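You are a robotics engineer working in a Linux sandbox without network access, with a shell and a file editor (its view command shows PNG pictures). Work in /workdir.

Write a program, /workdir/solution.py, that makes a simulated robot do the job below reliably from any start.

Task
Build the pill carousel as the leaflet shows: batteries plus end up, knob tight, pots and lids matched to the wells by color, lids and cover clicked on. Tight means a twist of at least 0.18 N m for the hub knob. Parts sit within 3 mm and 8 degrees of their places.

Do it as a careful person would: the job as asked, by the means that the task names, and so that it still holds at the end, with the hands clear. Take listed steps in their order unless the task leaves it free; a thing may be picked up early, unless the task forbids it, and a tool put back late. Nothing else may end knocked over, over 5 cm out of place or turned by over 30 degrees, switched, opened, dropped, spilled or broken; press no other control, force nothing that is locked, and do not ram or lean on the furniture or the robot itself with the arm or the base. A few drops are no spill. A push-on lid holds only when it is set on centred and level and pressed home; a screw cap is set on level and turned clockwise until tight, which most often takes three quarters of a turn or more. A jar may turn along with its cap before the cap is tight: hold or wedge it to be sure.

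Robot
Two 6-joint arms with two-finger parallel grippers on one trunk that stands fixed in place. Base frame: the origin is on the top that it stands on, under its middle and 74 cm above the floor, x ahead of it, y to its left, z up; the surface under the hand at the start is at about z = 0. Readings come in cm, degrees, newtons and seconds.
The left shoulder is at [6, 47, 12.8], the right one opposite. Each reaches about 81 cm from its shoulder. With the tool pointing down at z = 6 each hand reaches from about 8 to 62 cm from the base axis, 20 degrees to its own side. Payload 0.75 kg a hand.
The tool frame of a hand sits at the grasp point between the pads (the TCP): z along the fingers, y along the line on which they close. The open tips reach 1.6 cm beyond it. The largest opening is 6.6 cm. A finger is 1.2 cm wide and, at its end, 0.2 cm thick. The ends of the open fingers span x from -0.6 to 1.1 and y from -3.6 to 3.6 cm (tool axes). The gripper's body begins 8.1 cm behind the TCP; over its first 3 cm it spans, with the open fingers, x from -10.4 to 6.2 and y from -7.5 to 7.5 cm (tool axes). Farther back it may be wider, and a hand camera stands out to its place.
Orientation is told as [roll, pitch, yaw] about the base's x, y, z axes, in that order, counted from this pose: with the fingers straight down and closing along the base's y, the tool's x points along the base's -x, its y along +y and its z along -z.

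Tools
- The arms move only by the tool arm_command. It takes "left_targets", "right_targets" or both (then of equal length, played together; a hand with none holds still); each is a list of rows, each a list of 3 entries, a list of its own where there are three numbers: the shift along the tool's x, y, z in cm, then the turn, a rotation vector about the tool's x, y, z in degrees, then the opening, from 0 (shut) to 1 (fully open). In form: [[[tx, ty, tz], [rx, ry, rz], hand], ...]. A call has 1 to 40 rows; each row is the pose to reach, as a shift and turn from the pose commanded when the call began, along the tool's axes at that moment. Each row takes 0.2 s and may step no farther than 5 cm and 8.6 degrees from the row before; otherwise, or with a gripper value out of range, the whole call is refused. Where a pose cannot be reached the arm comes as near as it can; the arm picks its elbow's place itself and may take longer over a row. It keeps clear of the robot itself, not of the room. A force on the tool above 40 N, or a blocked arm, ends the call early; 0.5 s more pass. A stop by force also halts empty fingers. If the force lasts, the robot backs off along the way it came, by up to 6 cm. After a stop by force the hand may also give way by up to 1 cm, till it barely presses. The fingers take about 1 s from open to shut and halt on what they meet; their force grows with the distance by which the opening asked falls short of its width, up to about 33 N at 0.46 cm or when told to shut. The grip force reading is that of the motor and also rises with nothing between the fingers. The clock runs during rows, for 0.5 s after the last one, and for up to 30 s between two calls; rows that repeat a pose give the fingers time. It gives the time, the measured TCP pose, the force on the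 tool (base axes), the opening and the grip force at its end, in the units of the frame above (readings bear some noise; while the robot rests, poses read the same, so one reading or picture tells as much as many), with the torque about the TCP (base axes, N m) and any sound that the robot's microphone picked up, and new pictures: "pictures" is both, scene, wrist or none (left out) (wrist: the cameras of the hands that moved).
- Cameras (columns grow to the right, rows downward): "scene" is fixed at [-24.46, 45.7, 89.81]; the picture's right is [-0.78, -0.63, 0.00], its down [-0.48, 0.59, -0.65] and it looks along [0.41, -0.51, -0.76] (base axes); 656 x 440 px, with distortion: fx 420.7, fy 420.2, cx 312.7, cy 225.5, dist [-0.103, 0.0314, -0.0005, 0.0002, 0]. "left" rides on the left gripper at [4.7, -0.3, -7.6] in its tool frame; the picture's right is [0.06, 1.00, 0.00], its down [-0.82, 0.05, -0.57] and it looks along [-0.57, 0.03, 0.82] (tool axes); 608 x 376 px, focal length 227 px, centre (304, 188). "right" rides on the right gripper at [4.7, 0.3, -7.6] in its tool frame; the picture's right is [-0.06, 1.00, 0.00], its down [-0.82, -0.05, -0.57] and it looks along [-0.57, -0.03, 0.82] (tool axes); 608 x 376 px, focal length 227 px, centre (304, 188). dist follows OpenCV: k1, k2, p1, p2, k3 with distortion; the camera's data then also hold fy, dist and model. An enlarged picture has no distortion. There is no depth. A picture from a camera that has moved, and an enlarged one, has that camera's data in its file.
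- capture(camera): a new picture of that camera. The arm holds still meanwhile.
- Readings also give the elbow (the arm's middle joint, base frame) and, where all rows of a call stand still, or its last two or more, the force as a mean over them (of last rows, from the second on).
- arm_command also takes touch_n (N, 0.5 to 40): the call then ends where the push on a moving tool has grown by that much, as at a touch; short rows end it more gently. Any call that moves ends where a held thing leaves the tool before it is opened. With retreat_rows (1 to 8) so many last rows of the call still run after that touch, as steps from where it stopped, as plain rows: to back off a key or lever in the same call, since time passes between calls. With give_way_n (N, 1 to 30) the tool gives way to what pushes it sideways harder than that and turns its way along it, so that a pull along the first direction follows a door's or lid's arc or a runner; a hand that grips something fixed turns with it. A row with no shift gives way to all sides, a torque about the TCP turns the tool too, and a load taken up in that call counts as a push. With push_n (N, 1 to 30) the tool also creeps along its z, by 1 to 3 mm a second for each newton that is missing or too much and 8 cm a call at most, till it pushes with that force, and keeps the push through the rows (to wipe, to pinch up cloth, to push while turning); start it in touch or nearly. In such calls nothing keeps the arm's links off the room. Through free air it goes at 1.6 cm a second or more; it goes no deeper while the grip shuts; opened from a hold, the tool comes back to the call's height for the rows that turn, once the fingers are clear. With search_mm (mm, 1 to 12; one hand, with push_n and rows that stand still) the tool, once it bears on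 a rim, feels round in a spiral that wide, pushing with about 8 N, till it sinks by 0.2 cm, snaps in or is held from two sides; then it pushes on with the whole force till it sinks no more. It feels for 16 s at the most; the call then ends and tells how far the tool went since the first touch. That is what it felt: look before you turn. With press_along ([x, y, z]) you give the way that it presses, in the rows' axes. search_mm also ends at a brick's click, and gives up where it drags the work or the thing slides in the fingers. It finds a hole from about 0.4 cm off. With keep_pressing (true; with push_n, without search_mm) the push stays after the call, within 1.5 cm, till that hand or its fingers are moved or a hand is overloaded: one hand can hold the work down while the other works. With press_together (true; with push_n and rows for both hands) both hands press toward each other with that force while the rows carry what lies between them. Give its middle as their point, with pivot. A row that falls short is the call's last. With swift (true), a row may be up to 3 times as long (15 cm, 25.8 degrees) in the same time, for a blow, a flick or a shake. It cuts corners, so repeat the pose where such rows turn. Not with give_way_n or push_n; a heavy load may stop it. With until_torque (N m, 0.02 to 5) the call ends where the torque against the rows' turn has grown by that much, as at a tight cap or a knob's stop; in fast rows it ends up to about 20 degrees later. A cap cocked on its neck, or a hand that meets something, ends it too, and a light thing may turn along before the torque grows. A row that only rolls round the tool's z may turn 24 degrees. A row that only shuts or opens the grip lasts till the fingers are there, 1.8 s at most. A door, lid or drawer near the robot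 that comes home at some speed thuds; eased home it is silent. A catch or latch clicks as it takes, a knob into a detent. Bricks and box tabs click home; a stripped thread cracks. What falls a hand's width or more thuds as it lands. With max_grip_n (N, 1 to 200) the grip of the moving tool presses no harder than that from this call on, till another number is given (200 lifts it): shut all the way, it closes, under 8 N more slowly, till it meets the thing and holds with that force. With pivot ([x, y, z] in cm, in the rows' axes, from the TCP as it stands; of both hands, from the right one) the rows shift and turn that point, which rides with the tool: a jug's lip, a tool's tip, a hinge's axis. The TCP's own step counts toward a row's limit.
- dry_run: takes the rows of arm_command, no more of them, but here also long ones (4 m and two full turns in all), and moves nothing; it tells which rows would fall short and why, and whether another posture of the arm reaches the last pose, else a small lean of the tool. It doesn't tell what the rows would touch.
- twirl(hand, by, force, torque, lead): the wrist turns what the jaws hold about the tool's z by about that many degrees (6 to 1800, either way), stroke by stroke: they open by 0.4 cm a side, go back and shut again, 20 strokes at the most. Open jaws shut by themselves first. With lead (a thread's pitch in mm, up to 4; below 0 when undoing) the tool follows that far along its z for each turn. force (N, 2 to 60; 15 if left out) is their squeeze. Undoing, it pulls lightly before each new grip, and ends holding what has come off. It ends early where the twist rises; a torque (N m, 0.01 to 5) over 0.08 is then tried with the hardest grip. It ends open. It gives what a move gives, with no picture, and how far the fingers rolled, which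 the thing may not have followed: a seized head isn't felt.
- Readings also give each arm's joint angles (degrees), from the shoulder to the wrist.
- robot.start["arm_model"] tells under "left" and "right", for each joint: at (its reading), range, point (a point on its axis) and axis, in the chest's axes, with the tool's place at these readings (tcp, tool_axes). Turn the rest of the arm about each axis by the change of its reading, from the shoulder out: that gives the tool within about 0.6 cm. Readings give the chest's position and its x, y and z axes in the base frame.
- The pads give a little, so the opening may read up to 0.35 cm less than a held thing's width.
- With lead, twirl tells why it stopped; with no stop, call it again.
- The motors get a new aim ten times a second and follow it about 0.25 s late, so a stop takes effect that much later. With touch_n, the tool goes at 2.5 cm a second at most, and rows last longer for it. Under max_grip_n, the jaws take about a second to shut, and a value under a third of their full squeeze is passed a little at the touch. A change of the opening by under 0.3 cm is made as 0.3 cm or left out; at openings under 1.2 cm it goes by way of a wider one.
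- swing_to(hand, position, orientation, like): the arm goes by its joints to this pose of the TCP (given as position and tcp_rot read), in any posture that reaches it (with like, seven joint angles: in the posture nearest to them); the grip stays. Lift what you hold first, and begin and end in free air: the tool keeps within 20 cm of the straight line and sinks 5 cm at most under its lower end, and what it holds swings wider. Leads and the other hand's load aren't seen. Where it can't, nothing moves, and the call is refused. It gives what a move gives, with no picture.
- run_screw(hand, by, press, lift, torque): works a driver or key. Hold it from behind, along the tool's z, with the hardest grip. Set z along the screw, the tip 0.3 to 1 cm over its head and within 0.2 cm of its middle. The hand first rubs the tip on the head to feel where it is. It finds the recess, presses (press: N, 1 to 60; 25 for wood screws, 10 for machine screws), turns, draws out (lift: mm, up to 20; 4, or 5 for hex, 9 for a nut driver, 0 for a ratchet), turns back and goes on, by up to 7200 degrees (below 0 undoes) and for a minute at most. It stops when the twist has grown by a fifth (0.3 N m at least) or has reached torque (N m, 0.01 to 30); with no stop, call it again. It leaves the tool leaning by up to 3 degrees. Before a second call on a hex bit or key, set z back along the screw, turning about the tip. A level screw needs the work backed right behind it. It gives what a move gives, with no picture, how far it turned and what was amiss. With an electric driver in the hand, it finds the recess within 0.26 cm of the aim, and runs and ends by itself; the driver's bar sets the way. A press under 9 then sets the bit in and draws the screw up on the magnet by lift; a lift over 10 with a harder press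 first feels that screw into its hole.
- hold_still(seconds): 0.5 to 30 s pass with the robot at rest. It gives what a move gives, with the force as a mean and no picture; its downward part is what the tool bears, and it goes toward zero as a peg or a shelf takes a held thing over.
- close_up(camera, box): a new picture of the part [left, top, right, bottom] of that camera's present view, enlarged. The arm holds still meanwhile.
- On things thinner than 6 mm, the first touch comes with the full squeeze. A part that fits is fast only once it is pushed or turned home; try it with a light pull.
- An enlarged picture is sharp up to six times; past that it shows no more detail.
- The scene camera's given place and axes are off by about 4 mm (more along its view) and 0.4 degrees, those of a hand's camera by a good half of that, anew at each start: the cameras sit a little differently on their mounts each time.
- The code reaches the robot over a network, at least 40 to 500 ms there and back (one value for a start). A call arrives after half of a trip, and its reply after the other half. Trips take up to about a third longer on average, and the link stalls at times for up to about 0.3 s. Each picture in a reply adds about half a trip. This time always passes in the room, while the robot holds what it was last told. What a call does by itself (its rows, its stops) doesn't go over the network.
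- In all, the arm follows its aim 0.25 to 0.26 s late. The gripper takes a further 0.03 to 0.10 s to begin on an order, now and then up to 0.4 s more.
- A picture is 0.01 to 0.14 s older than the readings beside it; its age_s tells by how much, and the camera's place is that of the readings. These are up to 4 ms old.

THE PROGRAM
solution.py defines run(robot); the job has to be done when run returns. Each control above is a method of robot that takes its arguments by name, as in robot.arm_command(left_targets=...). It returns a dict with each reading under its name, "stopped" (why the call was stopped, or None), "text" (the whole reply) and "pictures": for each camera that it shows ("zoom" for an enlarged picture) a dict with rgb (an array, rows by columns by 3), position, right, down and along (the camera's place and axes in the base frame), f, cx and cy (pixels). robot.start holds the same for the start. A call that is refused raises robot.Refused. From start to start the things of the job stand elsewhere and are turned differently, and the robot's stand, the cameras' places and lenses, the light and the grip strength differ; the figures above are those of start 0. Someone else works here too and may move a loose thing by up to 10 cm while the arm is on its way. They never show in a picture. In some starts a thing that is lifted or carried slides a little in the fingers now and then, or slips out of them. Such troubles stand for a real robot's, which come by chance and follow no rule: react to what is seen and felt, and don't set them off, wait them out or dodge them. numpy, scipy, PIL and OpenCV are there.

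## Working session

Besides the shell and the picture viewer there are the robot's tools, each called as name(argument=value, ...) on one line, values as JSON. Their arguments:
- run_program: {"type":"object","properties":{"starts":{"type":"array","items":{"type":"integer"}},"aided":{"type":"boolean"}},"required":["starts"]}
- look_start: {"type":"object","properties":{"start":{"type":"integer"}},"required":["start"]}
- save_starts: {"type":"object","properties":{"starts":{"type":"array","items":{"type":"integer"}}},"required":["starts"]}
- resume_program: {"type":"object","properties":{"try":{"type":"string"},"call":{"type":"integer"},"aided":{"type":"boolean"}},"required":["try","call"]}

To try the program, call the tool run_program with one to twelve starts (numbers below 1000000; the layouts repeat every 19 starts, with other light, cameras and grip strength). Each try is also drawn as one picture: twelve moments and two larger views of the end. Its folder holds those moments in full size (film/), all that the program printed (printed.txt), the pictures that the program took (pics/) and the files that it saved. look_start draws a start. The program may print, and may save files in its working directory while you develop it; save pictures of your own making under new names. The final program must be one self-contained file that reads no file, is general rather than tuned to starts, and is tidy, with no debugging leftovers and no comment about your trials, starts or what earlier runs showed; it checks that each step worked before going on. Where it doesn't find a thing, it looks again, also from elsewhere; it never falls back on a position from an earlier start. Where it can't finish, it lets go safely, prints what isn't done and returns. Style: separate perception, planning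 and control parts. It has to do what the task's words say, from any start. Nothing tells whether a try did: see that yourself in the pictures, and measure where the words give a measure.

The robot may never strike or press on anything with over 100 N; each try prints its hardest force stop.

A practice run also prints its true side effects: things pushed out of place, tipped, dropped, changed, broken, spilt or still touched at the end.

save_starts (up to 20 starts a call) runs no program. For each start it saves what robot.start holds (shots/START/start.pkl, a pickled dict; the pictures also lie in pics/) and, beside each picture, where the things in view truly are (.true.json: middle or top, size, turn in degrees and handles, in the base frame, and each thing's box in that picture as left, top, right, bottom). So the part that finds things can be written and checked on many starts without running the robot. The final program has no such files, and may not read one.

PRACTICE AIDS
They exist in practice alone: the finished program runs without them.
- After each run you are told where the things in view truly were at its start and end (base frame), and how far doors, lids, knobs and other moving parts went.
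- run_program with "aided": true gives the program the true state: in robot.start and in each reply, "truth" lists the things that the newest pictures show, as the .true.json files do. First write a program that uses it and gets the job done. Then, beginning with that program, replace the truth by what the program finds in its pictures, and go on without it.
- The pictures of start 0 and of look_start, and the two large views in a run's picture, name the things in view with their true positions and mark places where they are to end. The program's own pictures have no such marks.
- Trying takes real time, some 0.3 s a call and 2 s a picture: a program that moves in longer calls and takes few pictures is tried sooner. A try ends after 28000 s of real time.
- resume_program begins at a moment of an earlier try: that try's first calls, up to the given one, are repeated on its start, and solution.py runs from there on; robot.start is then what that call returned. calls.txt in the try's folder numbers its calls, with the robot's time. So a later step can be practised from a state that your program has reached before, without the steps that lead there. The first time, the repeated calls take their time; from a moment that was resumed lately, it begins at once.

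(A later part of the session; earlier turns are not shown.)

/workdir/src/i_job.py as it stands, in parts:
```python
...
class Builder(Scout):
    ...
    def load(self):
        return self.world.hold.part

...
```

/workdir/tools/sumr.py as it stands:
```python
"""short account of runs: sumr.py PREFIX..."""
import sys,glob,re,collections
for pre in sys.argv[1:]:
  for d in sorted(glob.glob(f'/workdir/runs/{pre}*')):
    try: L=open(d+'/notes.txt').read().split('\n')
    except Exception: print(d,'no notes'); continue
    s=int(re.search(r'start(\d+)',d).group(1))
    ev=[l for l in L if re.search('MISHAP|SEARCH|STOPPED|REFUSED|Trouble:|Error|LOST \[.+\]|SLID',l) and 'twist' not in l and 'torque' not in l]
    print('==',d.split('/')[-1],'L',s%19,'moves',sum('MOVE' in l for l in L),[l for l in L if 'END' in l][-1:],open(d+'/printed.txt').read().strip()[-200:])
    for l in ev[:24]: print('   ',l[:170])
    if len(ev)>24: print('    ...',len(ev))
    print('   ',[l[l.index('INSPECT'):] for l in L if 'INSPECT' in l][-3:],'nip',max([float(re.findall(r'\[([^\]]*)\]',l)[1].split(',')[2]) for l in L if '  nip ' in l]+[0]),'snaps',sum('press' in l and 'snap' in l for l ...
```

run_program(starts=[57,58,59,60,66,72,74,62])

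```text
start 57: the program ran to its end; ended at 1438 s after 652 calls; force stops 0; side effects: none; picture: runs/025_start57/film.png
truly, at the start (base frame, cm): carousel base middle [24.3, 0.3, 3.5], turned -89.0 degrees; battery middle [7.4, 32.0, 2.5], turned -8.0 degrees; battery middle [18.6, 44.8, 2.5], turned 54.0 degrees; pill pot middle [4.7, -12.6, 1.7], turned -177.0 degrees; pill pot middle [24.3, -51.5, 1.7], turned 61.0 degrees; pill pot middle [25.1, -35.3, 1.7], turned -51.0 degrees; pill pot middle [16.4, -35.0, 1.7], turned 18.0 degrees; pill pot middle [26.8, -29.0, 1.7], turned -95.0 degrees; pill pot middle [9.3, -21.4, 1.7], turned -71.0 degrees; pill pot middle [19.8, -17.4, 1.7], turned -73.0 degrees; brass bushing middle [6.8, -3.4, 1.9], turned 101.0 degrees; day wheel middle [32.5, 27.1, 1.8], turned -80.0 degrees; pill pot lid middle [35.2, -50.2, 0.6], turned -17.0 degrees; pill pot lid middle [47.2, -27.7, 0.6], turned -124.0 degrees; pill pot lid middle [30.8, -18.9, 0.6], turned -98.0 degrees; pill pot lid middle [33.9, -35.7, 0.6], turned -82.0 degrees
truly, at the end (base frame, cm): carousel base middle [24.3, 0.4, 3.5], turned -88.0 degrees; pill pot middle [19.2, 3.2, 4.5], turned 141.0 degrees; pill pot middle [21.4, 8.3, 4.5], turned 130.0 degrees; pill pot middle [26.8, 9.8, 4.5], turned 2.0 degrees; pill pot middle [31.3, 6.5, 4.5], turned -168.0 degrees; pill pot middle [31.4, 0.9, 4.5], turned -82.0 degrees; pill pot middle [27.2, -2.7, 4.5], turned -28.0 degrees; pill pot middle [21.8, -1.6, 4.5], turned -58.0 degrees; day wheel middle [25.6, 3.5, 4.2], turned -88.0 degrees; pill pot lid middle [19.2, 3.2, 6.1], turned 76.0 degrees; pill pot lid middle [21.4, 8.3, 5.9], turned -109.0 degrees; pill pot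 lid middle [26.8, 9.8, 5.9], turned -95.0 degrees; pill pot lid middle [31.2, 6.5, 6.1], turned -21.0 degrees; pill pot lid middle [31.4, 0.9, 5.9], turned 21.0 degrees; pill pot lid middle [27.2, -2.7, 5.9], turned 158.0 degrees; pill pot lid middle [21.8, -1.6, 5.9], turned 10.0 degrees
The carousel is built.

start 58: the program ran to its end; ended at 1544 s after 701 calls; force stops 0; side effects: none; picture: runs/025_start58/film.png
truly, at the start (base frame, cm): carousel base middle [36.0, 10.3, 3.5], turned 3.0 degrees; battery middle [27.6, 29.9, 2.5], turned -125.0 degrees; battery middle [8.6, 14.0, 2.5], turned -106.0 degrees; pill pot middle [25.9, -8.3, 1.7], turned -116.0 degrees; pill pot middle [33.8, -49.1, 1.7], turned -66.0 degrees; pill pot middle [25.7, -33.3, 1.7], turned -75.0 degrees; pill pot middle [6.8, -22.0, 1.7], turned -132.0 degrees; pill pot middle [33.1, -21.7, 1.7], turned -82.0 degrees; pill pot middle [23.1, -20.0, 1.7], turned -118.0 degrees; pill pot middle [30.7, -15.7, 1.7], turned -80.0 degrees; brass bushing middle [17.1, 39.6, 1.9], turned -168.0 degrees; day wheel middle [41.3, 37.0, 1.8], turned -180.0 degrees; pill pot lid middle [32.4, -36.8, 0.6], turned -170.0 degrees; pill pot lid middle [57.8, -19.8, 0.6], turned -114.0 degrees; pill pot lid middle [39.7, -10.0, 0.6], turned -126.0 degrees; pill pot lid middle [41.3, -38.0, 0.6], turned -72.0 degrees
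truly, at the end (base frame, cm): carousel base middle [36.0, 10.4, 3.5], turned 3.0 degrees; battery middle [46.6, 10.5, 4.9], turned -121.0 degrees; pill pot middle [33.0, 5.3, 4.5], turned -83.0 degrees; pill pot middle [28.0, 7.4, 4.5], turned -5.0 degrees; pill pot middle [26.5, 12.9, 4.5], turned -59.0 degrees; pill pot middle [35.4, 17.6, 4.5], turned -6.0 degrees; pill pot middle [39.0, 13.4, 4.5], turned -158.0 degrees; pill pot middle [38.0, 7.9, 4.5], turned -2.0 degrees; day wheel middle [32.8, 11.7, 4.2], turned 2.0 degrees; pill pot lid middle [33.0, 5.3, 5.9], turned -63.0 degrees; pill pot lid middle [28.0, 7.4, 6.1], turned -66.0 degrees; pill pot lid middle [26.5, 12.9, 5.9], turned -122.0 degrees; pill pot lid middle [29.8, 17.4, 5.9], turned 80.0 degrees; pill pot lid middle [35.4, 17.6, 5.9], turned 20.0 degrees; pill pot lid middle [39.0, 13.4, 5.9], turned -49.0 degrees; pill pot lid middle [38.0, 7.9, 5.9], turned 101.0 degrees
The carousel is built.

start 59: the program ran to its end; ended at 714 s after 328 calls; force stops 0; side effects: none; picture: runs/025_start59/film.png
truly, at the start (base frame, cm): carousel base middle [25.9, 3.9, 3.5], turned -16.0 degrees; battery middle [37.3, 50.1, 2.5], turned -100.0 degrees; battery middle [8.7, 27.2, 2.5], turned 142.0 degrees; pill pot middle [12.7, -17.8, 1.7], turned 50.0 degrees; pill pot middle [12.4, -34.3, 1.7], turned 123.0 degrees; pill pot middle [31.2, -29.3, 1.7], turned -61.0 degrees; pill pot middle [23.6, -35.9, 1.7], turned 128.0 degrees; pill pot middle [31.2, -22.7, 1.7], turned -95.0 degrees; pill pot middle [21.8, -24.8, 1.7], turned -170.0 degrees; pill pot middle [30.5, -15.6, 1.7], turned 26.0 degrees; brass bushing middle [57.1, 39.8, 1.9], turned -12.0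 degrees; day wheel middle [40.9, 33.2, 1.8], turned -74.0 degrees; pill pot lid middle [36.9, -41.3, 0.6], turned 180.0 degrees; pill pot lid middle [45.9, -19.0, 0.6], turned -108.0 degrees; pill pot lid middle [38.5, -15.0, 0.6], turned -96.0 degrees; pill pot lid middle [41.3, -30.5, 0.6], turned 156.0 degrees
truly, at the end (base frame, cm): carousel base middle [25.7, 4.6, 3.5], turned -18.0 degrees; pill pot middle [12.7, -17.8, 1.7], turned 50.0 degrees; pill pot middle [12.4, -34.3, 1.7], turned 123.0 degrees; pill pot middle [31.2, -29.3, 1.7], turned -61.0 degrees; pill pot middle [23.6, -35.9, 1.7], turned 128.0 degrees; pill pot middle [31.2, -22.7, 1.7], turned -95.0 degrees; pill pot middle [21.8, -24.8, 1.7], turned -170.0 degrees; pill pot middle [30.5, -15.6, 1.7], turned 26.0 degrees; day wheel middle [23.2, 7.0, 4.2], turned -17.0 degrees; pill pot lid middle [36.9, -41.3, 0.6], turned 180.0 degrees; pill pot lid middle [45.9, -19.0, 0.6], turned -108.0 degrees; pill pot lid middle [38.5, -15.0, 0.6], turned -96.0 degrees; pill pot lid middle [41.3, -30.5, 0.6], turned 156.0 degrees; pill pot lid middle [48.4, -3.0, 0.6], turned -23.0 degrees; pill pot lid middle [57.3, -31.9, 0.6], turned -154.0 degrees; pill pot lid middle [39.0, -23.4, 0.6], turned -7.0 degrees
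Stopped: the knob is nowhere to be seen. Not fitted: knob, green pot, yellow pot, orange pot, red pot, pink pot, purple pot, blue pot, green lid, yellow lid, orange lid, red lid, pink lid, purple lid, blue lid.

start 60: the program ran to its end; ended at 1409 s after 632 calls; force stops 0; side effects: none; picture: runs/025_start60/film.png
truly, at the start (base frame, cm): carousel base middle [35.6, 5.4, 3.5], turned -91.0 degrees; battery middle [19.2, 13.0, 2.5], turned 78.0 degrees; battery middle [21.8, 22.9, 2.5], turned -3.0 degrees; pill pot middle [10.3, -2.4, 1.7], turned -177.0 degrees; pill pot middle [28.9, -42.4, 1.7], turned 83.0 degrees; pill pot middle [23.6, -24.1, 1.7], turned -61.0 degrees; pill pot middle [10.9, -29.6, 1.7], turned 66.0 degrees; pill pot middle [30.3, -21.7, 1.7], turned -63.0 degrees; pill pot middle [21.5, -12.7, 1.7], turned -45.0 degrees; pill pot middle [28.6, -14.2, 1.7], turned 52.0 degrees; brass bushing middle [44.0, 50.3, 1.9], turned 170.0 degrees; day wheel middle [41.0, 33.5, 1.8], turned -65.0 degrees; pill pot lid middle [44.6, -43.2, 0.6], turned 154.0 degrees; pill pot lid middle [51.4, -23.5, 0.6], turned 93.0 degrees; pill pot lid middle [36.6, -13.1, 0.6], turned -110.0 degrees; pill pot lid middle [35.6, -31.0, 0.6], turned -61.0 degrees
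truly, at the end (base frame, cm): carousel base middle [35.5, 5.4, 3.5], turned -91.0 degrees; pill pot middle [30.7, 8.6, 4.5], turned 106.0 degrees; pill pot middle [33.2, 13.6, 4.5], turned -158.0 degrees; pill pot middle [38.6, 14.7, 4.5], turned -16.0 degrees; pill pot middle [43.0, 11.2, 4.5], turned 123.0 degrees; pill pot middle [42.8, 5.6, 4.5], turned -35.0 degrees; pill pot middle [38.4, 2.1, 4.5], turned -14.0 degrees; pill pot middle [33.0, 3.5, 4.5], turned 65.0 degrees; day wheel middle [37.1, 8.5, 4.2], turned -91.0 degrees; pill pot lid middle [30.7, 8.6, 5.9], turned -147.0 degrees; pill pot lid middle [33.2, 13.6, 5.9], turned -178.0 degrees; pill pot lid middle [38.6, 14.7, 5.9], turned -65.0 degrees; pill pot lid middle [43.0, 11.2, 5.9], turned -4.0 degrees; pill pot lid middle [42.8, 5.6, 5.9], turned 69.0 degrees; pill pot lid middle [38.4, 2.1, 5.9], turned 153.0 degrees; pill pot lid middle [33.0, 3.5, 5.9], turned 29.0 degrees
The carousel is built.

start 66: the program ran to its end; ended at 1463 s after 670 calls; force stops 0; side effects: none; picture: runs/025_start66/film.png
truly, at the start (base frame, cm): carousel base middle [32.5, 5.9, 3.5], turned -90.0 degrees; battery middle [22.5, 34.2, 2.5], turned 6.0 degrees; battery middle [7.8, 33.6, 2.5], turned 84.0 degrees; pill pot middle [14.5, -13.5, 1.7], turned -111.0 degrees; pill pot middle [19.3, -40.2, 1.7], turned -44.0 degrees; pill pot middle [31.5, -29.2, 1.7], turned 170.0 degrees; pill pot middle [14.3, -26.2, 1.7], turned -111.0 degrees; pill pot middle [20.8, -13.8, 1.7], turned -70.0 degrees; pill pot middle [28.3, -21.6, 1.7], turned -85.0 degrees; pill pot middle [31.3, -12.0, 1.7], turned -112.0 degrees; brass bushing middle [36.5, 52.4, 1.9], turned -1.0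 degrees; day wheel middle [40.3, 34.2, 1.8], turned -79.0 degrees; pill pot lid middle [33.5, -45.3, 0.6], turned 161.0 degrees; pill pot lid middle [45.6, -26.0, 0.6], turned -89.0 degrees; pill pot lid middle [46.4, -12.7, 0.6], turned 47.0 degrees; pill pot lid middle [39.0, -33.4, 0.6], turned -73.0 degrees
truly, at the end (base frame, cm): carousel base middle [32.5, 5.9, 3.5], turned -90.0 degrees; pill pot middle [27.6, 9.1, 4.5], turned -128.0 degrees; pill pot middle [30.1, 14.1, 4.5], turned 43.0 degrees; pill pot middle [35.5, 15.3, 4.5], turned -132.0 degrees; pill pot middle [39.8, 11.7, 4.5], turned -68.0 degrees; pill pot middle [39.7, 6.1, 4.5], turned -60.0 degrees; pill pot middle [35.3, 2.8, 4.5], turned -13.0 degrees; pill pot middle [29.9, 4.0, 4.5], turned -92.0 degrees; day wheel middle [34.0, 9.0, 4.2], turned -91.0 degrees; pill pot lid middle [27.6, 9.1, 5.9], turned -138.0 degrees; pill pot lid middle [30.1, 14.1, 5.9], turned 0.0 degrees; pill pot lid middle [35.5, 15.3, 5.9], turned 137.0 degrees; pill pot lid middle [39.8, 11.7, 5.9], turned 2.0 degrees; pill pot lid middle [39.7, 6.1, 5.9], turned 20.0 degrees; pill pot lid middle [35.3, 2.8, 5.9], turned 41.0 degrees; pill pot lid middle [29.9, 4.0, 5.9], turned 16.0 degrees
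The carousel is built.

start 72: the program ran to its end; ended at 1556 s after 666 calls; force stops 0; side effects: none; picture: runs/025_start72/film.png
truly, at the start (base frame, cm): carousel base middle [28.2, 9.4, 3.5], turned -90.0 degrees; battery middle [15.6, 56.1, 2.5], turned 102.0 degrees; battery middle [10.5, 33.9, 2.5], turned 132.0 degrees; pill pot middle [11.2, -4.5, 1.7], turned 140.0 degrees; pill pot middle [10.7, -27.0, 1.7], turned -7.0 degrees; pill pot middle [27.4, -26.0, 1.7], turned -75.0 degrees; pill pot middle [8.1, -19.6, 1.7], turned 64.0 degrees; pill pot middle [22.2, -12.5, 1.7], turned -67.0 degrees; pill pot middle [15.2, -12.3, 1.7], turned -2.0 degrees; pill pot middle [30.6, -14.0, 1.7], turned -11.0 degrees; brass bushing middle [12.5, 26.9, 1.9], turned -78.0 degrees; day wheel middle [35.2, 40.2, 1.8], turned -69.0 degrees; pill pot lid middle [21.6, -36.6, 0.6], turned 0.0 degrees; pill pot lid middle [52.0, -15.9, 0.6], turned -126.0 degrees; pill pot lid middle [40.3, -9.8, 0.6], turned -92.0 degrees; pill pot lid middle [38.4, -27.0, 0.6], turned -77.0 degrees
truly, at the end (base frame, cm): carousel base middle [28.2, 9.4, 3.5], turned -90.0 degrees; pill pot middle [23.2, 12.5, 4.5], turned 81.0 degrees; pill pot middle [25.6, 17.6, 4.5], turned 40.0 degrees; pill pot middle [30.9, 18.9, 4.5], turned -29.0 degrees; pill pot middle [35.4, 15.5, 4.5], turned 111.0 degrees; pill pot middle [35.4, 9.9, 4.5], turned -53.0 degrees; pill pot middle [31.2, 6.4, 4.5], turned 31.0 degrees; pill pot middle [25.7, 7.5, 4.5], turned 31.0 degrees; day wheel middle [29.6, 12.6, 4.2], turned -89.0 degrees; pill pot lid middle [23.2, 12.5, 5.9], turned 27.0 degrees; pill pot lid middle [25.6, 17.6, 5.9], turned -5.0 degrees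; pill pot lid middle [30.9, 18.9, 5.9], turned -2.0 degrees; pill pot lid middle [35.4, 15.5, 5.9], turned -15.0 degrees; pill pot lid middle [35.4, 9.9, 5.9], turned -77.0 degrees; pill pot lid middle [31.2, 6.4, 5.9], turned -152.0 degrees; pill pot lid middle [25.7, 7.5, 5.9], turned 13.0 degrees
The carousel is built.

start 74: the program ran to its end; ended at 1446 s after 634 calls; force stops 0; side effects: none; picture: runs/025_start74/film.png
truly, at the start (base frame, cm): carousel base middle [32.5, 5.9, 3.5], turned -90.0 degrees; battery middle [42.7, 55.2, 2.5], turned 69.0 degrees; battery middle [18.4, 47.1, 2.5], turned -157.0 degrees; pill pot middle [6.8, -30.8, 1.7], turned 141.0 degrees; pill pot middle [22.5, -29.3, 1.7], turned 41.0 degrees; pill pot middle [6.1, -19.8, 1.7], turned 131.0 degrees; pill pot middle [27.4, -17.8, 1.7], turned 102.0 degrees; pill pot middle [10.4, -8.9, 1.7], turned -105.0 degrees; pill pot middle [21.6, -12.6, 1.7], turned 93.0 degrees; brass bushing middle [48.6, 8.2, 1.9], turned -150.0 degrees; day wheel middle [39.2, 34.1, 1.8], turned -70.0 degrees; pill pot lid middle [27.3, -38.3, 0.6], turned -164.0 degrees; pill pot lid middle [54.0, -21.3, 0.6], turned -101.0 degrees; pill pot lid middle [40.0, -14.9, 0.6], turned -100.0 degrees; pill pot lid middle [37.1, -32.0, 0.6], turned -67.0 degrees; pill pot lid middle [48.1, -12.4, 0.6], turned 147.0 degrees
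truly, at the end (base frame, cm): carousel base middle [32.4, 6.0, 3.5], turned -90.0 degrees; battery middle [32.1, -4.5, 4.9], turned -6.0 degrees; pill pot middle [27.4, 9.2, 4.5], turned -59.0 degrees; pill pot middle [35.5, 15.2, 4.5], turned 100.0 degrees; pill pot middle [39.7, 11.7, 4.5], turned -155.0 degrees; pill pot middle [39.6, 6.1, 4.5], turned 113.0 degrees; pill pot middle [35.1, 2.7, 4.5], turned -77.0 degrees; pill pot middle [29.7, 4.1, 4.5], turned 108.0 degrees; brass bushing middle [33.9, 9.0, 4.3], turned -165.0 degrees; day wheel middle [33.9, 9.0, 4.2], turned -92.0 degrees; pill pot lid middle [27.4, 9.2, 6.1], turned -119.0 degrees; pill pot lid middle [30.1, 14.2, 5.9], turned 3.0 degrees; pill pot lid middle [35.5, 15.2, 5.9], turned 3.0 degrees; pill pot lid middle [39.7, 11.7, 5.9], turned 5.0 degrees; pill pot lid middle [39.6, 6.1, 5.9], turned 129.0 degrees; pill pot lid middle [35.1, 2.7, 5.9], turned -12.0 degrees
The carousel is built.

start 62: the program ran to its end; ended at 1110 s after 548 calls; force stops 0; side effects: none; picture: runs/025_start62/film.png
truly, at the start (base frame, cm): carousel base middle [37.6, -5.8, 3.5], turned 87.0 degrees; battery middle [24.1, 43.3, 2.5], turned 3.0 degrees; battery middle [17.9, 35.4, 2.5], turned -162.0 degrees; pill pot middle [25.1, -26.7, 1.7], turned 163.0 degrees; pill pot middle [28.0, -47.8, 1.7], turned -58.0 degrees; pill pot middle [31.6, -39.6, 1.7], turned -86.0 degrees; pill pot middle [22.8, -38.4, 1.7], turned 3.0 degrees; pill pot middle [31.1, -32.0, 1.7], turned -83.0 degrees; pill pot middle [6.0, -18.7, 1.7], turned -108.0 degrees; pill pot middle [31.0, -26.0, 1.7], turned -90.0 degrees; brass bushing middle [21.1, -16.7, 1.9], turned 76.0 degrees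; day wheel middle [39.1, 25.6, 1.8], turned -61.0 degrees; pill pot lid middle [36.9, -50.4, 0.6], turned 46.0 degrees; pill pot lid middle [53.5, -31.3, 0.6], turned -113.0 degrees; pill pot lid middle [36.8, -23.7, 0.6], turned 91.0 degrees; pill pot lid middle [38.0, -41.9, 0.6], turned -92.0 degrees
truly, at the end (base frame, cm): carousel base middle [37.6, -5.9, 3.5], turned 87.0 degrees; pill pot middle [42.4, -9.1, 4.5], turned 161.0 degrees; pill pot middle [39.7, -14.0, 4.5], turned -61.0 degrees; pill pot middle [34.3, -15.0, 4.5], turned 1.0 degrees; pill pot middle [30.1, -11.4, 4.5], turned 30.0 degrees; pill pot middle [30.4, -5.8, 4.5], turned -51.0 degrees; pill pot middle [34.9, -2.6, 4.5], turned 116.0 degrees; pill pot middle [40.1, -4.0, 4.5], turned -61.0 degrees; day wheel middle [36.0, -8.8, 4.2], turned 88.0 degrees; pill pot lid middle [42.4, -9.1, 5.9], turned 104.0 degrees; pill pot lid middle [39.7, -14.0, 5.9], turned -85.0 degrees; pill pot lid middle [34.3, -15.0, 5.9], turned 15.0 degrees; pill pot lid middle [30.1, -11.4, 5.9], turned 10.0 degrees; pill pot lid middle [30.4, -5.8, 5.9], turned 40.0 degrees; pill pot lid middle [34.9, -2.6, 5.9], turned 50.0 degrees; pill pot lid middle [40.1, -4.0, 5.9], turned 68.0 degrees
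The carousel is built.
```

```bash
cd /workdir; python tools/sumr.py 025
```

```text
== 025_start57 L 0 moves 25 ['[652 p122 1567s] END cpu 138.82'] The carousel is built.
    [44 p20 127s] LOST ['bushing']
    [44 p20 127s] SEARCH bushing [ 26.03 -11.84]
    [56 p23 159s] MISHAP the fingers missed the battery 
    [58 p23 162s] SEARCH battery [ 7.89 31.85]
    ['INSPECT [] [ 0.14 -0.05 -0.15]'] nip 0.46 snaps 7 forces [('17', 7), ('22', 2), ('2', 1)]
== 025_start58 L 1 moves 35 ['[701 p134 1599s] END cpu 150.52'] The carousel is built.
    [142 p39 284s] MISHAP the base was not where it had been heard: snap
    [148 p41 295s] MISHAP the base was not where it had been heard: snap
    [154 p43 306s] MISHAP the base was not where it had been heard: snap
    ['INSPECT [] [ 0.02 -0.07 -0.48]'] nip 0.48 snaps 7 forces [('17', 7), ('22', 3), ('2', 1)]
== 025_start59 L 2 moves 6 ['[328 p84 743s] END cpu 87.85'] he knob is nowhere to be seen. Not fitted: knob, green pot, yellow pot, orange pot, red pot, pink pot, purple pot, blue pot, green lid, yellow lid, orange lid, red lid, pink lid, purple lid, blue lid.
    [227 p45 550s] STOPPED stopped in row 1 (left hand): the held thing left the tool; the commanded pose is now the measured one
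    [227 p45 550s] MISHAP stopped in row 1 (left hand): the held thing left the tool; the commanded pose is now the measured one 
    [230 p45 555s] SEARCH knob [22.3   5.13]
    [245 p51 583s] SEARCH knob [22.3   5.13]
    <run_path>.Trouble: the knob is nowhere to be seen
    [] nip 0.31 snaps 1 forces [('17', 1), ('2', 1)]
== 025_start60 L 3 moves 29 ['[632 p122 1499s] END cpu 136.29'] The carousel is built.
    [92 p30 204s] MISHAP the fingers missed the cover 
    [94 p30 207s] SEARCH cover [35.32 56.94]
    ['INSPECT [] [ 0.04  0.01 -0.22]'] nip 0.47 snaps 8 forces [('17', 8), ('2', 1), ('22', 1)]
== 025_start62 L 5 moves 22 ['[548 p109 1187s] END cpu 110.90'] The carousel is built.
    ['INSPECT [] [ 0.05 -0.14  1.06]'] nip 0.56 snaps 8 forces [('17', 8), ('2', 1), ('22', 1)]
== 025_start66 L 9 moves 29 ['[670 p125 1530s] END cpu 138.79'] The carousel is built.
    [154 p41 304s] STOPPED stopped in row 6 (left hand): the held thing left the tool; the commanded pose is now the measured one
    [154 p41 304s] MISHAP stopped in row 6 (left hand): the held thing left the tool; the commanded pose is now the measured one 
    [157 p41 307s] SEARCH wheel [40.57 33.51]
    ['INSPECT [] [ 0.04 -0.1  -3.29]', 'INSPECT [] [ 0.07 -0.07 -3.13]', 'INSPECT [] [ 0.07 -0.01 -1.37]'] nip 0.53 snaps 8 forces [('17', 8), ('22', 3), ('2', 1)]
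== 025_start72 L 15 moves 32 ['[666 p130 1667s] END cpu 154.84'] The carousel is built.
    [66 p26 186s] MISHAP the battery does not sit in its place 
    [77 p28 204s] MISHAP the battery has slid in the fingers 
    [191 p50 415s] MISHAP the left arm fell short 
    [195 p51 422s] MISHAP the knob is not where it was 
    [196 p51 424s] SEARCH knob [19.27 40.47]
    ['INSPECT [] [-0.05 -0.05  0.46]'] nip 0.45 snaps 8 forces [('17', 8), ('2', 1), ('22', 1)]
== 025_start74 L 17 moves 29 ['[634 p121 1510s] END cpu 137.85'] The carousel is built.
    ['INSPECT [] [ 0.09 -0.05 -2.25]'] nip 0.5 snaps 8 forces [('17', 8), ('2', 1), ('22', 1)]/workdir/tools/sumr.py:8: SyntaxWarning: invalid escape sequence '\['
  ev=[l for l in L if re.search('MISHAP|SEARCH|STOPPED|REFUSED|Trouble:|Error|LOST \[.+\]|SLID',l) and 'twist' not in l and 'torque' not in l]
```

```bash
cd /workdir && sed -i 's/re.search(.MISHAP/re.search(r\x27MISHAP/' tools/sumr.py; awk '/CHECKPOINT .* knob down/{f=1} f' runs/025_start59/notes.txt | grep -v "travel\|cand" | head -60 | cut -c1-190; grep -h "HOME bushing\|seated bushing" runs/025*/notes.txt | cut -c1-120
```

```text
[165 p45 396s] CHECKPOINT 165 knob down
[166 p45 399s]    press 2 z [23.15  6.16  6.87] F [4.1, -7.2, 6.0] 
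[167 p45 405s]    stroke z [23.26  6.15  6.81] [-0.19, 0.17, 0.18] 3.31
[171 p45 412s]    slide off [0.08 0.06 0.16] F [0.2, 2.8, -1.4]
[173 p45 425s]    stroke z [23.25  6.2   6.92] [-0.03, 0.08, 0.16] 3.20
[177 p45 430s]    slide off [0.09 0.07 0.12] F [2.5, -5.4, -0.1]
[179 p45 439s]    stroke z [23.13  6.42  6.79] [-0.13, -0.02, 0.16] 3.28
[183 p45 446s]    slide off [0.01 0.04 0.  ] F [-0.7, 4.6, -2.8]
[185 p45 460s]    stroke z [23.34  6.29  6.51] [0.11, -0.05, 0.14] 3.24
[189 p45 465s]    slide off [0.02 0.04 0.06] F [1.7, -2.9, -0.6]
[191 p45 476s]    stroke z [23.29  6.25  6.46] [0.09, -0.01, 0.12] 3.24
[195 p45 481s]    slide off [0.03 0.07 0.15] F [-2.2, 5.9, -2.5]
[197 p45 490s]    stroke z [23.35  6.24  6.47] [0.1, -0.11, 0.14] 3.28
[201 p45 497s]    slide off [0.01 0.1  0.11] F [-0.2, 1.2, -1.8]
[203 p45 507s]    stroke z [23.22  6.32  6.31] [-0.32, 0.04, 0.15] 3.20
[207 p45 512s]    slide off [0.01 0.06 0.02] F [-1.1, 1.8, -2.8]
[209 p45 521s] STOPPED stopped in row 12 (left hand): the torque grew by the amount asked; the commanded pose is now the measured one
[211 p45 525s]    nip [-0.19, 0.05, 0.26] 1.72 3.20 
[212 p45 526s]    nip [0.06, 0.13, 0.24] 1.54 3.20 
[213 p45 528s]    nip [0.1, 0.1, 0.27] 1.54 3.20 
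[214 p45 529s]    nip [0.19, 0.15, 0.26] 1.57 3.20 
[215 p45 531s]    nip [0.18, 0.1, 0.29] 1.56 3.20 
[216 p45 532s]    nip [0.11, 0.1, 0.22] 1.66 3.20 
[217 p45 534s]    nip [-0.15, -0.05, 0.31] 1.65 3.16 
[218 p45 535s]    nip [0.21, 0.12, 0.29] 1.59 3.16 
[219 p45 536s]    nip [-0.15, 0.03, 0.28] 1.51 3.16 
[223 p45 542s]    slide off [ 0.04 -0.15  0.57] F [0.3, -4.4, -3.2]
[225 p45 545s] STOPPED stopped in row 3 (left hand): the torque grew by the amount asked; the commanded pose is now the measured one
[227 p45 550s] STOPPED stopped in row 1 (left hand): the held thing left the tool; the commanded pose is now the measured one
[227 p45 550s] MISHAP stopped in row 1 (left hand): the held thing left the tool; the commanded pose is now the measured one 
[230 p45 555s]    slide off [ 0.06 -0.32  1.11] F [1.8, -3.1, -0.3]
[230 p45 555s] SEARCH knob [22.3   5.13]
[245 p51 583s] SEARCH knob [22.3   5.13]
[327 p84 740s] Traceback (most recent call last):
  File "solution.py", line 2120, in _main
    job.build()
    ~~~~~~~~~^^
  File "solution.py", line 2088, in build
    self.install(part, seat)
    ~~~~~~~~~~~~^^^^^^^^^^^^
  File "solution.py", line 2040, in install
    self.advance(part, seat)
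    ~~~~~~~~~~~~^^^^^^^^^^^^
  File "solution.py", line 2016, in advance
    self.find_lost([part, *seat.carrier.stack])
    ~~~~~~~~~~~~~~^^^^^^^^^^^^^^^^^^^^^^^^^^^^^
  File "solution.py", line 1700, in find_lost
    self.require(part)
    ~~~~~~~~~~~~^^^^^^
  File "solution.py", line 1694, in require
    raise Trouble(f'the {part} is nowhere to be seen')
<run_path>.Trouble: the knob is nowhere to be seen

[328 p84 743s] END cpu 87.85
[176 p45 363s]    HOME bushing [ 0.01 -0.06  0.09]
[180 p46 368s]    seated bushing sup 0.85 152 True [-0.03  0.07  0.01] 0.23
[174 p47 342s]    HOME bushing [-0.05 -0.08 -0.04]
[178 p48 348s]    seated bushing sup 0.73 145 True [ 0.01  0.01 -0.06] 0.18
[128 p36 325s]    HOME bushing [ 0.03 -0.08  0.13]
[132 p37 329s]    seated bushing sup 0.74 144 True [ 0.02  0.03 -0.01] 0.15
[139 p39 285s]    HOME bushing [ 0.04 -0.08 -0.01]
[143 p40 289s]    seated bushing sup 0.74 157 True [ 0.01  0.03 -0.05] 0.23
[121 p36 222s]    HOME bushing [-0.01 -0.03 -0.03]
[125 p37 227s]    seated bushing sup 0.65 144 True [ 0.11  0.04 -0.1 ] 0.20
[140 p38 284s]    HOME bushing [ 0.05 -0.07 -0.04]
[144 p39 289s]    seated bushing sup 0.70 139 True [-0.02  0.06 -0.03] 0.15
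[160 p43 356s]    HOME bushing [ 0.01 -0.14 -0.07]
[164 p44 360s]    seated bushing sup 0.69 141 True [-0.02  0.08 -0.  ] 0.14
[136 p38 284s]    HOME bushing [ 0.1  -0.02  0.04]
[140 p39 288s]    seated bushing sup 0.74 131 True [-0.03  0.03 -0.02] 0.07
```

```bash
cd /workdir && python - <<'E'
import pickle,re,glob
for d in sorted(glob.glob('runs/025_*')):
    log=pickle.load(open(d+'/log.pkl','rb'))
    print(d,[(i,h.replace('heard: ','')) for i,(n,a,r) in enumerate(log) for h in re.findall(r'heard:.*',r.get('text','') or '')])
log=pickle.load(open('runs/025_start59/log.pkl','rb'))
for i in range(214,231):
    n,a,r=log[i]; print(i,n,{k:v for k,v in a.items() if 'targets' not in k and k!='box'},len(a.get('left_targets',[])),r.get('left_position'),r.get('left_contact_force'),r.get('left_ft_torque'),r.get('left_finger_gap'),r.get('left_finger_force'),r.get('left_joint angles',[0])[-1],(r.get('stopped') or '')[:60])
E
```

```text
runs/025_start57 [(161, 'snap'), (443, 'snap'), (478, 'snap'), (508, 'snap'), (538, 'snap'), (562, 'snap'), (606, 'snap'), (645, 'snap')]
runs/025_start58 [(130, 'snap'), (485, 'snap'), (521, 'snap'), (544, 'snap'), (581, 'snap'), (619, 'snap'), (657, 'snap'), (695, 'snap')]
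runs/025_start59 [(108, 'snap')]
runs/025_start60 [(123, 'snap'), (430, 'snap'), (467, 'snap'), (504, 'snap'), (540, 'snap'), (564, 'snap'), (591, 'snap'), (626, 'snap')]
runs/025_start62 [(104, 'snap'), (395, 'snap'), (418, 'snap'), (441, 'snap'), (465, 'snap'), (495, 'snap'), (521, 'snap'), (542, 'snap')]
runs/025_start66 [(126, 'snap'), (449, 'snap'), (485, 'snap'), (521, 'snap'), (557, 'snap'), (581, 'snap'), (608, 'snap'), (635, 'snap')]
runs/025_start72 [(145, 'snap'), (458, 'snap'), (494, 'snap'), (531, 'snap'), (567, 'snap'), (599, 'snap'), (635, 'snap'), (660, 'snap')]
runs/025_start74 [(121, 'snap'), (428, 'snap'), (464, 'snap'), (501, 'snap'), (538, 'snap'), (564, 'snap'), (589, 'snap'), (628, 'snap')]
214 arm_command {} 1 [23.23, 5.97, 8.49] [-0.3, -1.3, 1.1] [0.19, 0.15, 0.26] 3.2 27.0 -29.5 
215 arm_command {} 1 [23.23, 5.98, 8.49] [0.3, -0.8, 1.7] [0.18, 0.1, 0.29] 3.2 27.3 -30.5 
216 arm_command {} 1 [23.23, 5.97, 8.49] [-0.3, -0.9, 1.3] [0.11, 0.1, 0.22] 3.2 26.9 -31.5 
217 arm_command {} 1 [23.23, 5.97, 8.49] [-1.0, 2.0, 0.4] [-0.15, -0.05, 0.31] 3.16 26.9 -32.4 
218 arm_command {} 1 [23.23, 5.97, 8.49] [1.8, -6.6, 3.6] [0.21, 0.12, 0.29] 3.16 26.6 -33.6 
219 arm_command {} 1 [23.23, 5.97, 8.49] [-2.6, 3.8, 0.0] [-0.15, 0.03, 0.28] 3.16 26.4 -34.5 
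220 arm_command {} 2 [23.24, 5.97, 8.49] [3.5, -5.9, -7.3] [0.12, 0.2, -0.23] 3.16 26.5 -34.0 
221 arm_command {} 1 [23.25, 5.94, 8.9] [1.1, -0.7, -4.7] [-0.07, 0.02, -0.08] 4.68 0.1 -33.9 
222 arm_command {} 9 [23.3, 5.7, 9.15] [2.0, -5.2, -2.3] [0.03, 0.09, -0.11] 4.68 0.0 154.4 
223 arm_command {} 5 [23.15, 5.67, 9.02] [0.3, -4.4, -3.2] [-0.16, 0.01, 0.01] 4.68 0.0 155.1 
224 arm_command {'max_grip_n': 20} 1 [23.16, 5.7, 9.03] [3.2, -6.9, -0.6] [0.12, -0.01, -0.08] 3.24 18.6 155.1 
225 arm_command {'until_torque': 0.1, 'max_grip_n': 20} 17 [22.73, 5.3, 9.08] [0.3, -2.9, -0.1] [0.07, 0.17, -0.33] 3.08 14.4 131.3 stopped in row 3 (left hand): the torque grew by the amount 
226 arm_command {'max_grip_n': 200} 1 [22.55, 5.13, 9.13] [-2.9, 2.9, 0.0] [-0.29, -0.06, 0.09] 2.46 10.4 131.5 
227 arm_command {} 1 [22.33, 4.9, 9.27] [1.9, -4.9, 1.1] [0.07, 0.13, -0.02] 0.0 19.8 130.3 stopped in row 1 (left hand): the held thing left the tool; 
228 arm_command {'max_grip_n': 200} 1 [22.33, 4.9, 9.26] [2.2, -4.4, 0.9] [0.07, 0.08, -0.02] 0.0 20.0 130.3 
229 arm_command {} 1 [22.28, 4.98, 9.3] [-1.5, 4.3, -1.0] [-0.14, 0.05, -0.01] 3.0 0.0 130.3 
230 arm_command {} 8 [22.35, 4.68, 13.43] [1.8, -3.1, -0.3] [-0.13, -0.01, 0.01] 3.0 0.0 130.5 
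```

```bash
cd /workdir && cat > tools/k1.py <<'E'
import pickle,re,glob,sys
for d in sorted(sum((glob.glob(f'/workdir/runs/{p}*') for p in sys.argv[1:]),[])):
    log=pickle.load(open(d+'/log.pkl','rb'))
    ks=[i for i,(n,a,r) in enumerate(log) if 'until_torque' in a]
    if not ks: continue
    h='left' if 'left_targets' in log[ks[0]][1] else 'right'
    g=lambda i,k:log[i][2].get(h+'_'+k)
    print('==',d.split('/')[-1],h,'grip',g(ks[0]-1,'finger_force'),'first',g(ks[0]-1,'position'))
    print('   strokes z',[g(i,'position')[2] for i in ks]); print('   gap',[g(i,'finger_gap') for i in ks],'Fz',[g(i,'contact_force')[2] for i in ks],'Tz',[g(i,'ft_torque')[2] for i in ks])
    k=next(i for i in ks if log[i][2].get('stopped'))
    print('   total turn',round(sum(abs(g(i,'joint angles')[-1]-g(i-1,'joint angles')[-1]) for i in ks if i<=k)))
    print('   after',[(g(i,'ft_torque')[2],g(i,'joint angles')[-1],g(i,'contact_force')[2],g(i,'position')[2],g(i,'finger_gap')) for i in range(k,k+14) if g(i,'position') and g(i,'position')[2]<10])
E
python tools/k1.py 025 020_start27 020_start31; grep -A7 "HOME knob" runs/025*/notes.txt | grep "slide off\|HOME\|seated" | cut -c1-150
```

```text
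== 020_start27 right grip 32.9 first [34.13, -10.97, 8.59]
   strokes z [8.53, 8.44, 8.31, 8.33, 8.17, 8.14, 8.05, 7.86]
   gap [3.15, 3.31, 3.15, 3.31, 3.23, 3.19, 3.31, 3.15] Fz [1.9, -0.3, -0.5, 0.2, 0.0, 0.9, -0.5, 1.7] Tz [0.11, 0.14, 0.16, 0.17, 0.11, 0.12, 0.13, -0.38]
   total turn 2156
   after [(-0.38, 35.3, 1.7, 7.86, 3.15), (0.24, 35.3, -0.1, 7.86, 3.15), (0.36, 35.4, 0.4, 7.86, 3.15), (0.41, 36.5, 0.9, 7.86, 3.15), (0.43, 37.5, 1.6, 7.86, 3.15), (0.45, 38.5, 1.0, 7.86, 3.15), (-0.32, 38.5, -9.3, 7.86, 3.15), (-0.13, 38.0, -5.5, 8.14, 4.64), (0.03, 0.8, 0.3, 9.87, 5.55), (-0.08, 0.8, -2.8, 9.86, 5.55), (0.07, 3.3, -1.4, 5.54, 5.55)]
== 020_start31 left grip 32.8 first [34.11, 9.24, 8.98]
   strokes z [8.92, 8.95, 8.73, 8.69, 8.55, 8.47, 8.35, 8.33]
   gap [3.3, 3.16, 3.3, 3.19, 3.28, 3.22, 3.19, 3.28] Fz [5.0, 0.4, 0.9, 1.8, 1.0, -0.2, -1.2, 2.3] Tz [0.12, 0.12, 0.12, 0.1, 0.17, 0.12, 0.08, -0.14]
   total turn 2146
   after [(-0.14, -23.0, 2.3, 8.33, 3.28), (0.19, -22.9, 0.3, 8.33, 3.22), (0.38, -23.7, 0.5, 8.33, 3.22), (0.4, -24.6, 0.0, 8.33, 3.22), (0.38, -25.4, -0.4, 8.33, 3.22), (0.4, -26.3, 0.9, 8.32, 3.22), (0.42, -27.3, 1.9, 8.32, 3.22), (0.48, -28.6, 0.4, 8.32, 3.22), (-0.09, -28.1, -11.4, 8.33, 3.22), (0.02, -28.1, -6.5, 8.57, 4.62)]
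== 025_start57 left grip 31.2 first [25.72, 3.9, 9.13]
   strokes z [9.06, 9.03, 8.95, 8.71, 8.65, 8.62, 8.46, 8.54]
   gap [3.2, 3.3, 3.17, 3.3, 3.2, 3.3, 3.2, 3.2] Fz [2.1, -0.3, 0.4, -0.5, -0.9, 0.4, 0.3, 3.0] Tz [0.14, 0.13, 0.13, 0.1, 0.05, 0.08, 0.11, -0.33]
   total turn 2161
   after [(-0.33, -27.3, 3.0, 8.54, 3.2), (0.06, -27.1, 3.1, 8.54, 3.17), (0.33, -27.5, 2.1, 8.54, 3.17), (0.42, -28.2, 1.5, 8.54, 3.17), (0.43, -29.7, 3.5, 8.54, 3.17), (0.43, -30.3, 2.3, 8.53, 3.17), (0.46, -31.4, 3.4, 8.53, 3.17), (-0.33, -31.1, -8.1, 8.54, 3.17), (-0.07, -30.7, -4.1, 8.84, 4.58)]
== 025_start58 left grip 32.8 first [32.92, 10.99, 8.87]
   strokes z [8.8, 8.75, 8.66, 8.6, 8.35, 8.26, 8.22, 8.17]
   gap [3.23, 3.26, 3.17, 3.3, 3.17, 3.25, 3.22, 3.18] Fz [6.3, -0.7, -0.3, 0.8, 0.6, 0.6, 0.9, 2.4] Tz [0.11, 0.14, 0.1, 0.07, 0.09, 0.1, 0.15, -0.44]
   total turn 2169
   after [(-0.44, -42.6, 2.4, 8.17, 3.18), (0.01, -42.2, 2.2, 8.17, 3.14), (0.32, -42.4, 2.3, 8.17, 3.14), (0.35, -43.1, 2.3, 8.16, 3.14), (0.48, -44.4, 0.9, 8.16, 3.14), (-0.5, -44.1, -2.0, 8.17, 3.14), (-0.13, -43.4, -3.1, 8.6, 4.64)]
== 025_start59 left grip 28.0 first [23.3, 5.74, 9.2]
   strokes z [9.14, 9.25, 9.12, 8.84, 8.79, 8.8, 8.64, 8.49, 9.08]
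   gap [3.31, 3.2, 3.28, 3.24, 3.24, 3.28, 3.2, 3.24, 3.08] Fz [2.7, -0.2, -0.1, 0.1, -0.2, -0.4, -0.1, 0.4, -0.1] Tz [0.18, 0.16, 0.16, 0.14, 0.12, 0.14, 0.15, -0.22, -0.33]
   total turn 2151
   after [(-0.22, -26.1, 0.4, 8.49, 3.24), (-0.03, -26.0, 0.9, 8.49, 3.2), (0.26, -26.3, -0.7, 8.49, 3.2), (0.24, -27.6, 0.4, 8.49, 3.2), (0.27, -28.6, -0.6, 8.49, 3.2), (0.26, -29.5, 1.1, 8.49, 3.2), (0.29, -30.5, 1.7, 8.49, 3.2), (0.22, -31.5, 1.3, 8.49, 3.2), (0.31, -32.4, 0.4, 8.49, 3.16), (0.29, -33.6, 3.6, 8.49, 3.16), (0.28, -34.5, 0.0, 8.49, 3.16), (-0.23, -34.0, -7.3, 8.49, 3.16), (-0.08, -33.9, -4.7, 8.9, 4.68), (-0.11, 154.4, -2.3, 9.15, 4.68)]
== 025_start60 left grip 32.7 first [37.5, 9.36, 8.95]
   strokes z [8.86, 8.82, 8.74, 8.7, 8.45, 8.44, 8.28, 8.27]
   gap [3.17, 3.3, 3.23, 3.2, 3.3, 3.2, 3.3, 3.2] Fz [0.5, 1.4, 0.3, -0.5, 0.4, -0.6, -0.1, 1.3] Tz [0.12, 0.13, 0.17, 0.12, 0.21, 0.11, 0.12, -0.43]
   total turn 2155
   after [(-0.43, -26.5, 1.3, 8.27, 3.2), (0.01, -26.1, 0.6, 8.27, 3.17), (0.41, -26.2, 1.7, 8.27, 3.17), (0.47, -27.5, 0.5, 8.27, 3.17), (-0.39, -27.4, -10.0, 8.26, 3.17), (-0.15, -26.8, -4.8, 8.68, 4.65)]
== 025_start62 right grip 26.1 first [35.91, -8.54, 9.48]
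   strokes z [9.43, 9.42, 9.28, 9.23, 9.13, 8.91, 8.92, 8.8]
   gap [3.28, 3.19, 3.31, 3.16, 3.25, 3.22, 3.19, 3.25] Fz [4.4, -0.4, -0.7, 0.6, -0.5, -1.4, 0.1, 1.5] Tz [0.14, 0.15, 0.2, 0.13, 0.1, 0.16, 0.16, -0.29]
   total turn 2153
   after [(-0.29, 21.5, 1.5, 8.8, 3.25), (0.0, 21.3, 3.1, 8.8, 3.22), (0.43, 21.5, 1.7, 8.8, 3.22), (0.56, 22.4, 2.0, 8.8, 3.22), (-0.31, 22.3, -10.7, 8.81, 3.22), (-0.09, 21.6, -5.1, 9.2, 4.61), (0.08, -3.0, -0.4, 5.89, 5.51), (0.0, -2.8, -2.1, 3.65, 5.51)]
== 025_start66 left grip 24.1 first [34.31, 9.41, 8.91]
   strokes z [8.85, 8.79, 8.76, 8.54, 8.5, 8.4, 8.27, 8.18]
   gap [3.3, 3.2, 3.27, 3.27, 3.23, 3.3, 3.17, 3.17] Fz [5.8, 0.9, -0.6, 0.0, 0.7, 0.5, 0.6, 1.5] Tz [0.13, 0.09, 0.12, 0.14, 0.13, 0.1, 0.13, -0.39]
   total turn 2170
   after [(-0.39, -46.1, 1.5, 8.18, 3.17), (0.01, -45.7, -0.4, 8.18, 3.14), (0.39, -45.8, -0.7, 8.18, 3.14), (0.41, -46.8, 0.4, 8.18, 3.14), (0.44, -47.7, -0.3, 8.18, 3.14), (0.53, -48.6, 0.1, 8.18, 3.14), (-0.36, -48.1, -7.2, 8.17, 3.14), (-0.08, -47.3, -3.4, 8.58, 4.65)]
== 025_start72 left grip 32.9 first [29.84, 13.14, 9.05]
   strokes z [8.99, 8.91, 8.87, 8.75, 8.69, 8.58, 8.4, 8.38]
   gap [3.3, 3.18, 3.3, 3.18, 3.3, 3.21, 3.18, 3.18] Fz [6.8, 0.0, 0.1, -0.5, 0.6, -0.9, 0.2, 0.2] Tz [0.16, 0.19, 0.09, 0.12, 0.14, 0.13, 0.16, -0.35]
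   total turn 2172
   after [(-0.35, -55.3, 0.2, 8.38, 3.18), (0.04, -55.1, 3.2, 8.37, 3.18), (0.37, -55.2, 2.2, 8.37, 3.18), (0.39, -56.2, 1.7, 8.37, 3.18), (0.45, -57.2, 1.4, 8.37, 3.18), (-0.36, -57.1, -7.5, 8.37, 3.18), (-0.11, -56.2, -2.8, 8.64, 4.68)]
== 025_start74 left grip 32.8 first [34.04, 9.26, 9.13]
   strokes z [9.08, 9.13, 8.96, 8.79, 8.75, 8.45, 8.41, 8.36]
   gap [3.26, 3.25, 3.2, 3.3, 3.18, 3.3, 3.17, 3.17] Fz [6.0, -0.8, 0.5, -0.1, -1.2, 0.8, 0.1, 1.6] Tz [0.17, 0.15, 0.15, 0.19, 0.16, 0.17, 0.11, -0.4]
   total turn 2164
   after [(-0.4, -42.6, 1.6, 8.36, 3.17), (-0.03, -42.4, 1.3, 8.36, 3.14), (0.39, -42.5, 2.3, 8.36, 3.14), (0.42, -43.6, 1.0, 8.36, 3.14), (0.5, -44.7, 0.8, 8.36, 3.14), (-0.32, -44.7, -10.1, 8.36, 3.14), (0.03, -43.9, -4.6, 8.71, 4.64)]
runs/025_start57/notes.txt:[264 p54 571s]    HOME knob [-0.06 -0.02  0.21]
runs/025_start57/notes.txt-[267 p54 575s]    slide off [ 0.14 -0.13  1.16] F [-2.7, 7.1, -3.0]
runs/025_start57/notes.txt-[268 p55 576s]    seated knob sup 0.66 145 True [ 0.03  0.   -0.01] 0.24
runs/025_start58/notes.txt:[264 p56 554s]    HOME knob [-0.1   0.18  0.09]
runs/025_start58/notes.txt-[267 p56 558s]    slide off [ 0.1  -0.1   0.96] F [-0.1, 1.6, -1.6]
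runs/025_start58/notes.txt-[268 p57 562s]    seated knob sup 0.64 153 True [ 0.07 -0.22  0.  ] 0.33
runs/025_start60/notes.txt:[224 p48 497s]    HOME knob [0.04 0.09 0.11]
runs/025_start60/notes.txt-[227 p48 502s]    slide off [ 0.15 -0.2   1.33] F [5.6, -6.9, 1.9]
runs/025_start60/notes.txt-[228 p49 504s]    seated knob sup 0.62 126 True [-0.01 -0.11 -0.02] 0.56
runs/025_start62/notes.txt:[236 p49 479s]    HOME knob [-0.34 -0.23  0.17]
runs/025_start62/notes.txt-[239 p49 483s]    slide off [0.1  0.14 1.36] F [-3.0, -3.3, -2.5]
runs/025_start62/notes.txt-[240 p50 485s]    seated knob sup 0.56 173 True [0.34 0.29 0.1 ] 0.12
runs/025_start66/notes.txt:[241 p50 501s]    HOME knob [0.01 0.1  0.05]
runs/025_start66/notes.txt-[244 p50 506s]    slide off [ 0.26 -0.26  1.14] F [6.5, -7.7, 1.3]
runs/025_start66/notes.txt-[245 p51 507s]    seated knob sup 0.62 121 True [-0.03 -0.18 -0.04] 0.37
runs/025_start72/notes.txt:[259 p55 586s]    HOME knob [-0.09  0.    0.11]
runs/025_start72/notes.txt-[262 p55 592s]    slide off [ 0.11 -0.05  0.93] F [-3.9, 4.6, -3.0]
runs/025_start72/notes.txt-[263 p56 595s]    seated knob sup 0.62 122 True [ 0.   -0.12 -0.05] 0.41
runs/025_start74/notes.txt:[219 p47 489s]    HOME knob [-0.03  0.3   0.03]
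runs/025_start74/notes.txt-[222 p47 494s]    slide off [ 0.25 -0.24  1.2 ] F [5.9, -6.9, 1.4]
runs/025_start74/notes.txt-[223 p48 495s]    seated knob sup 0.68 152 True [-0.01 -0.39 -0.03] 0.32
```

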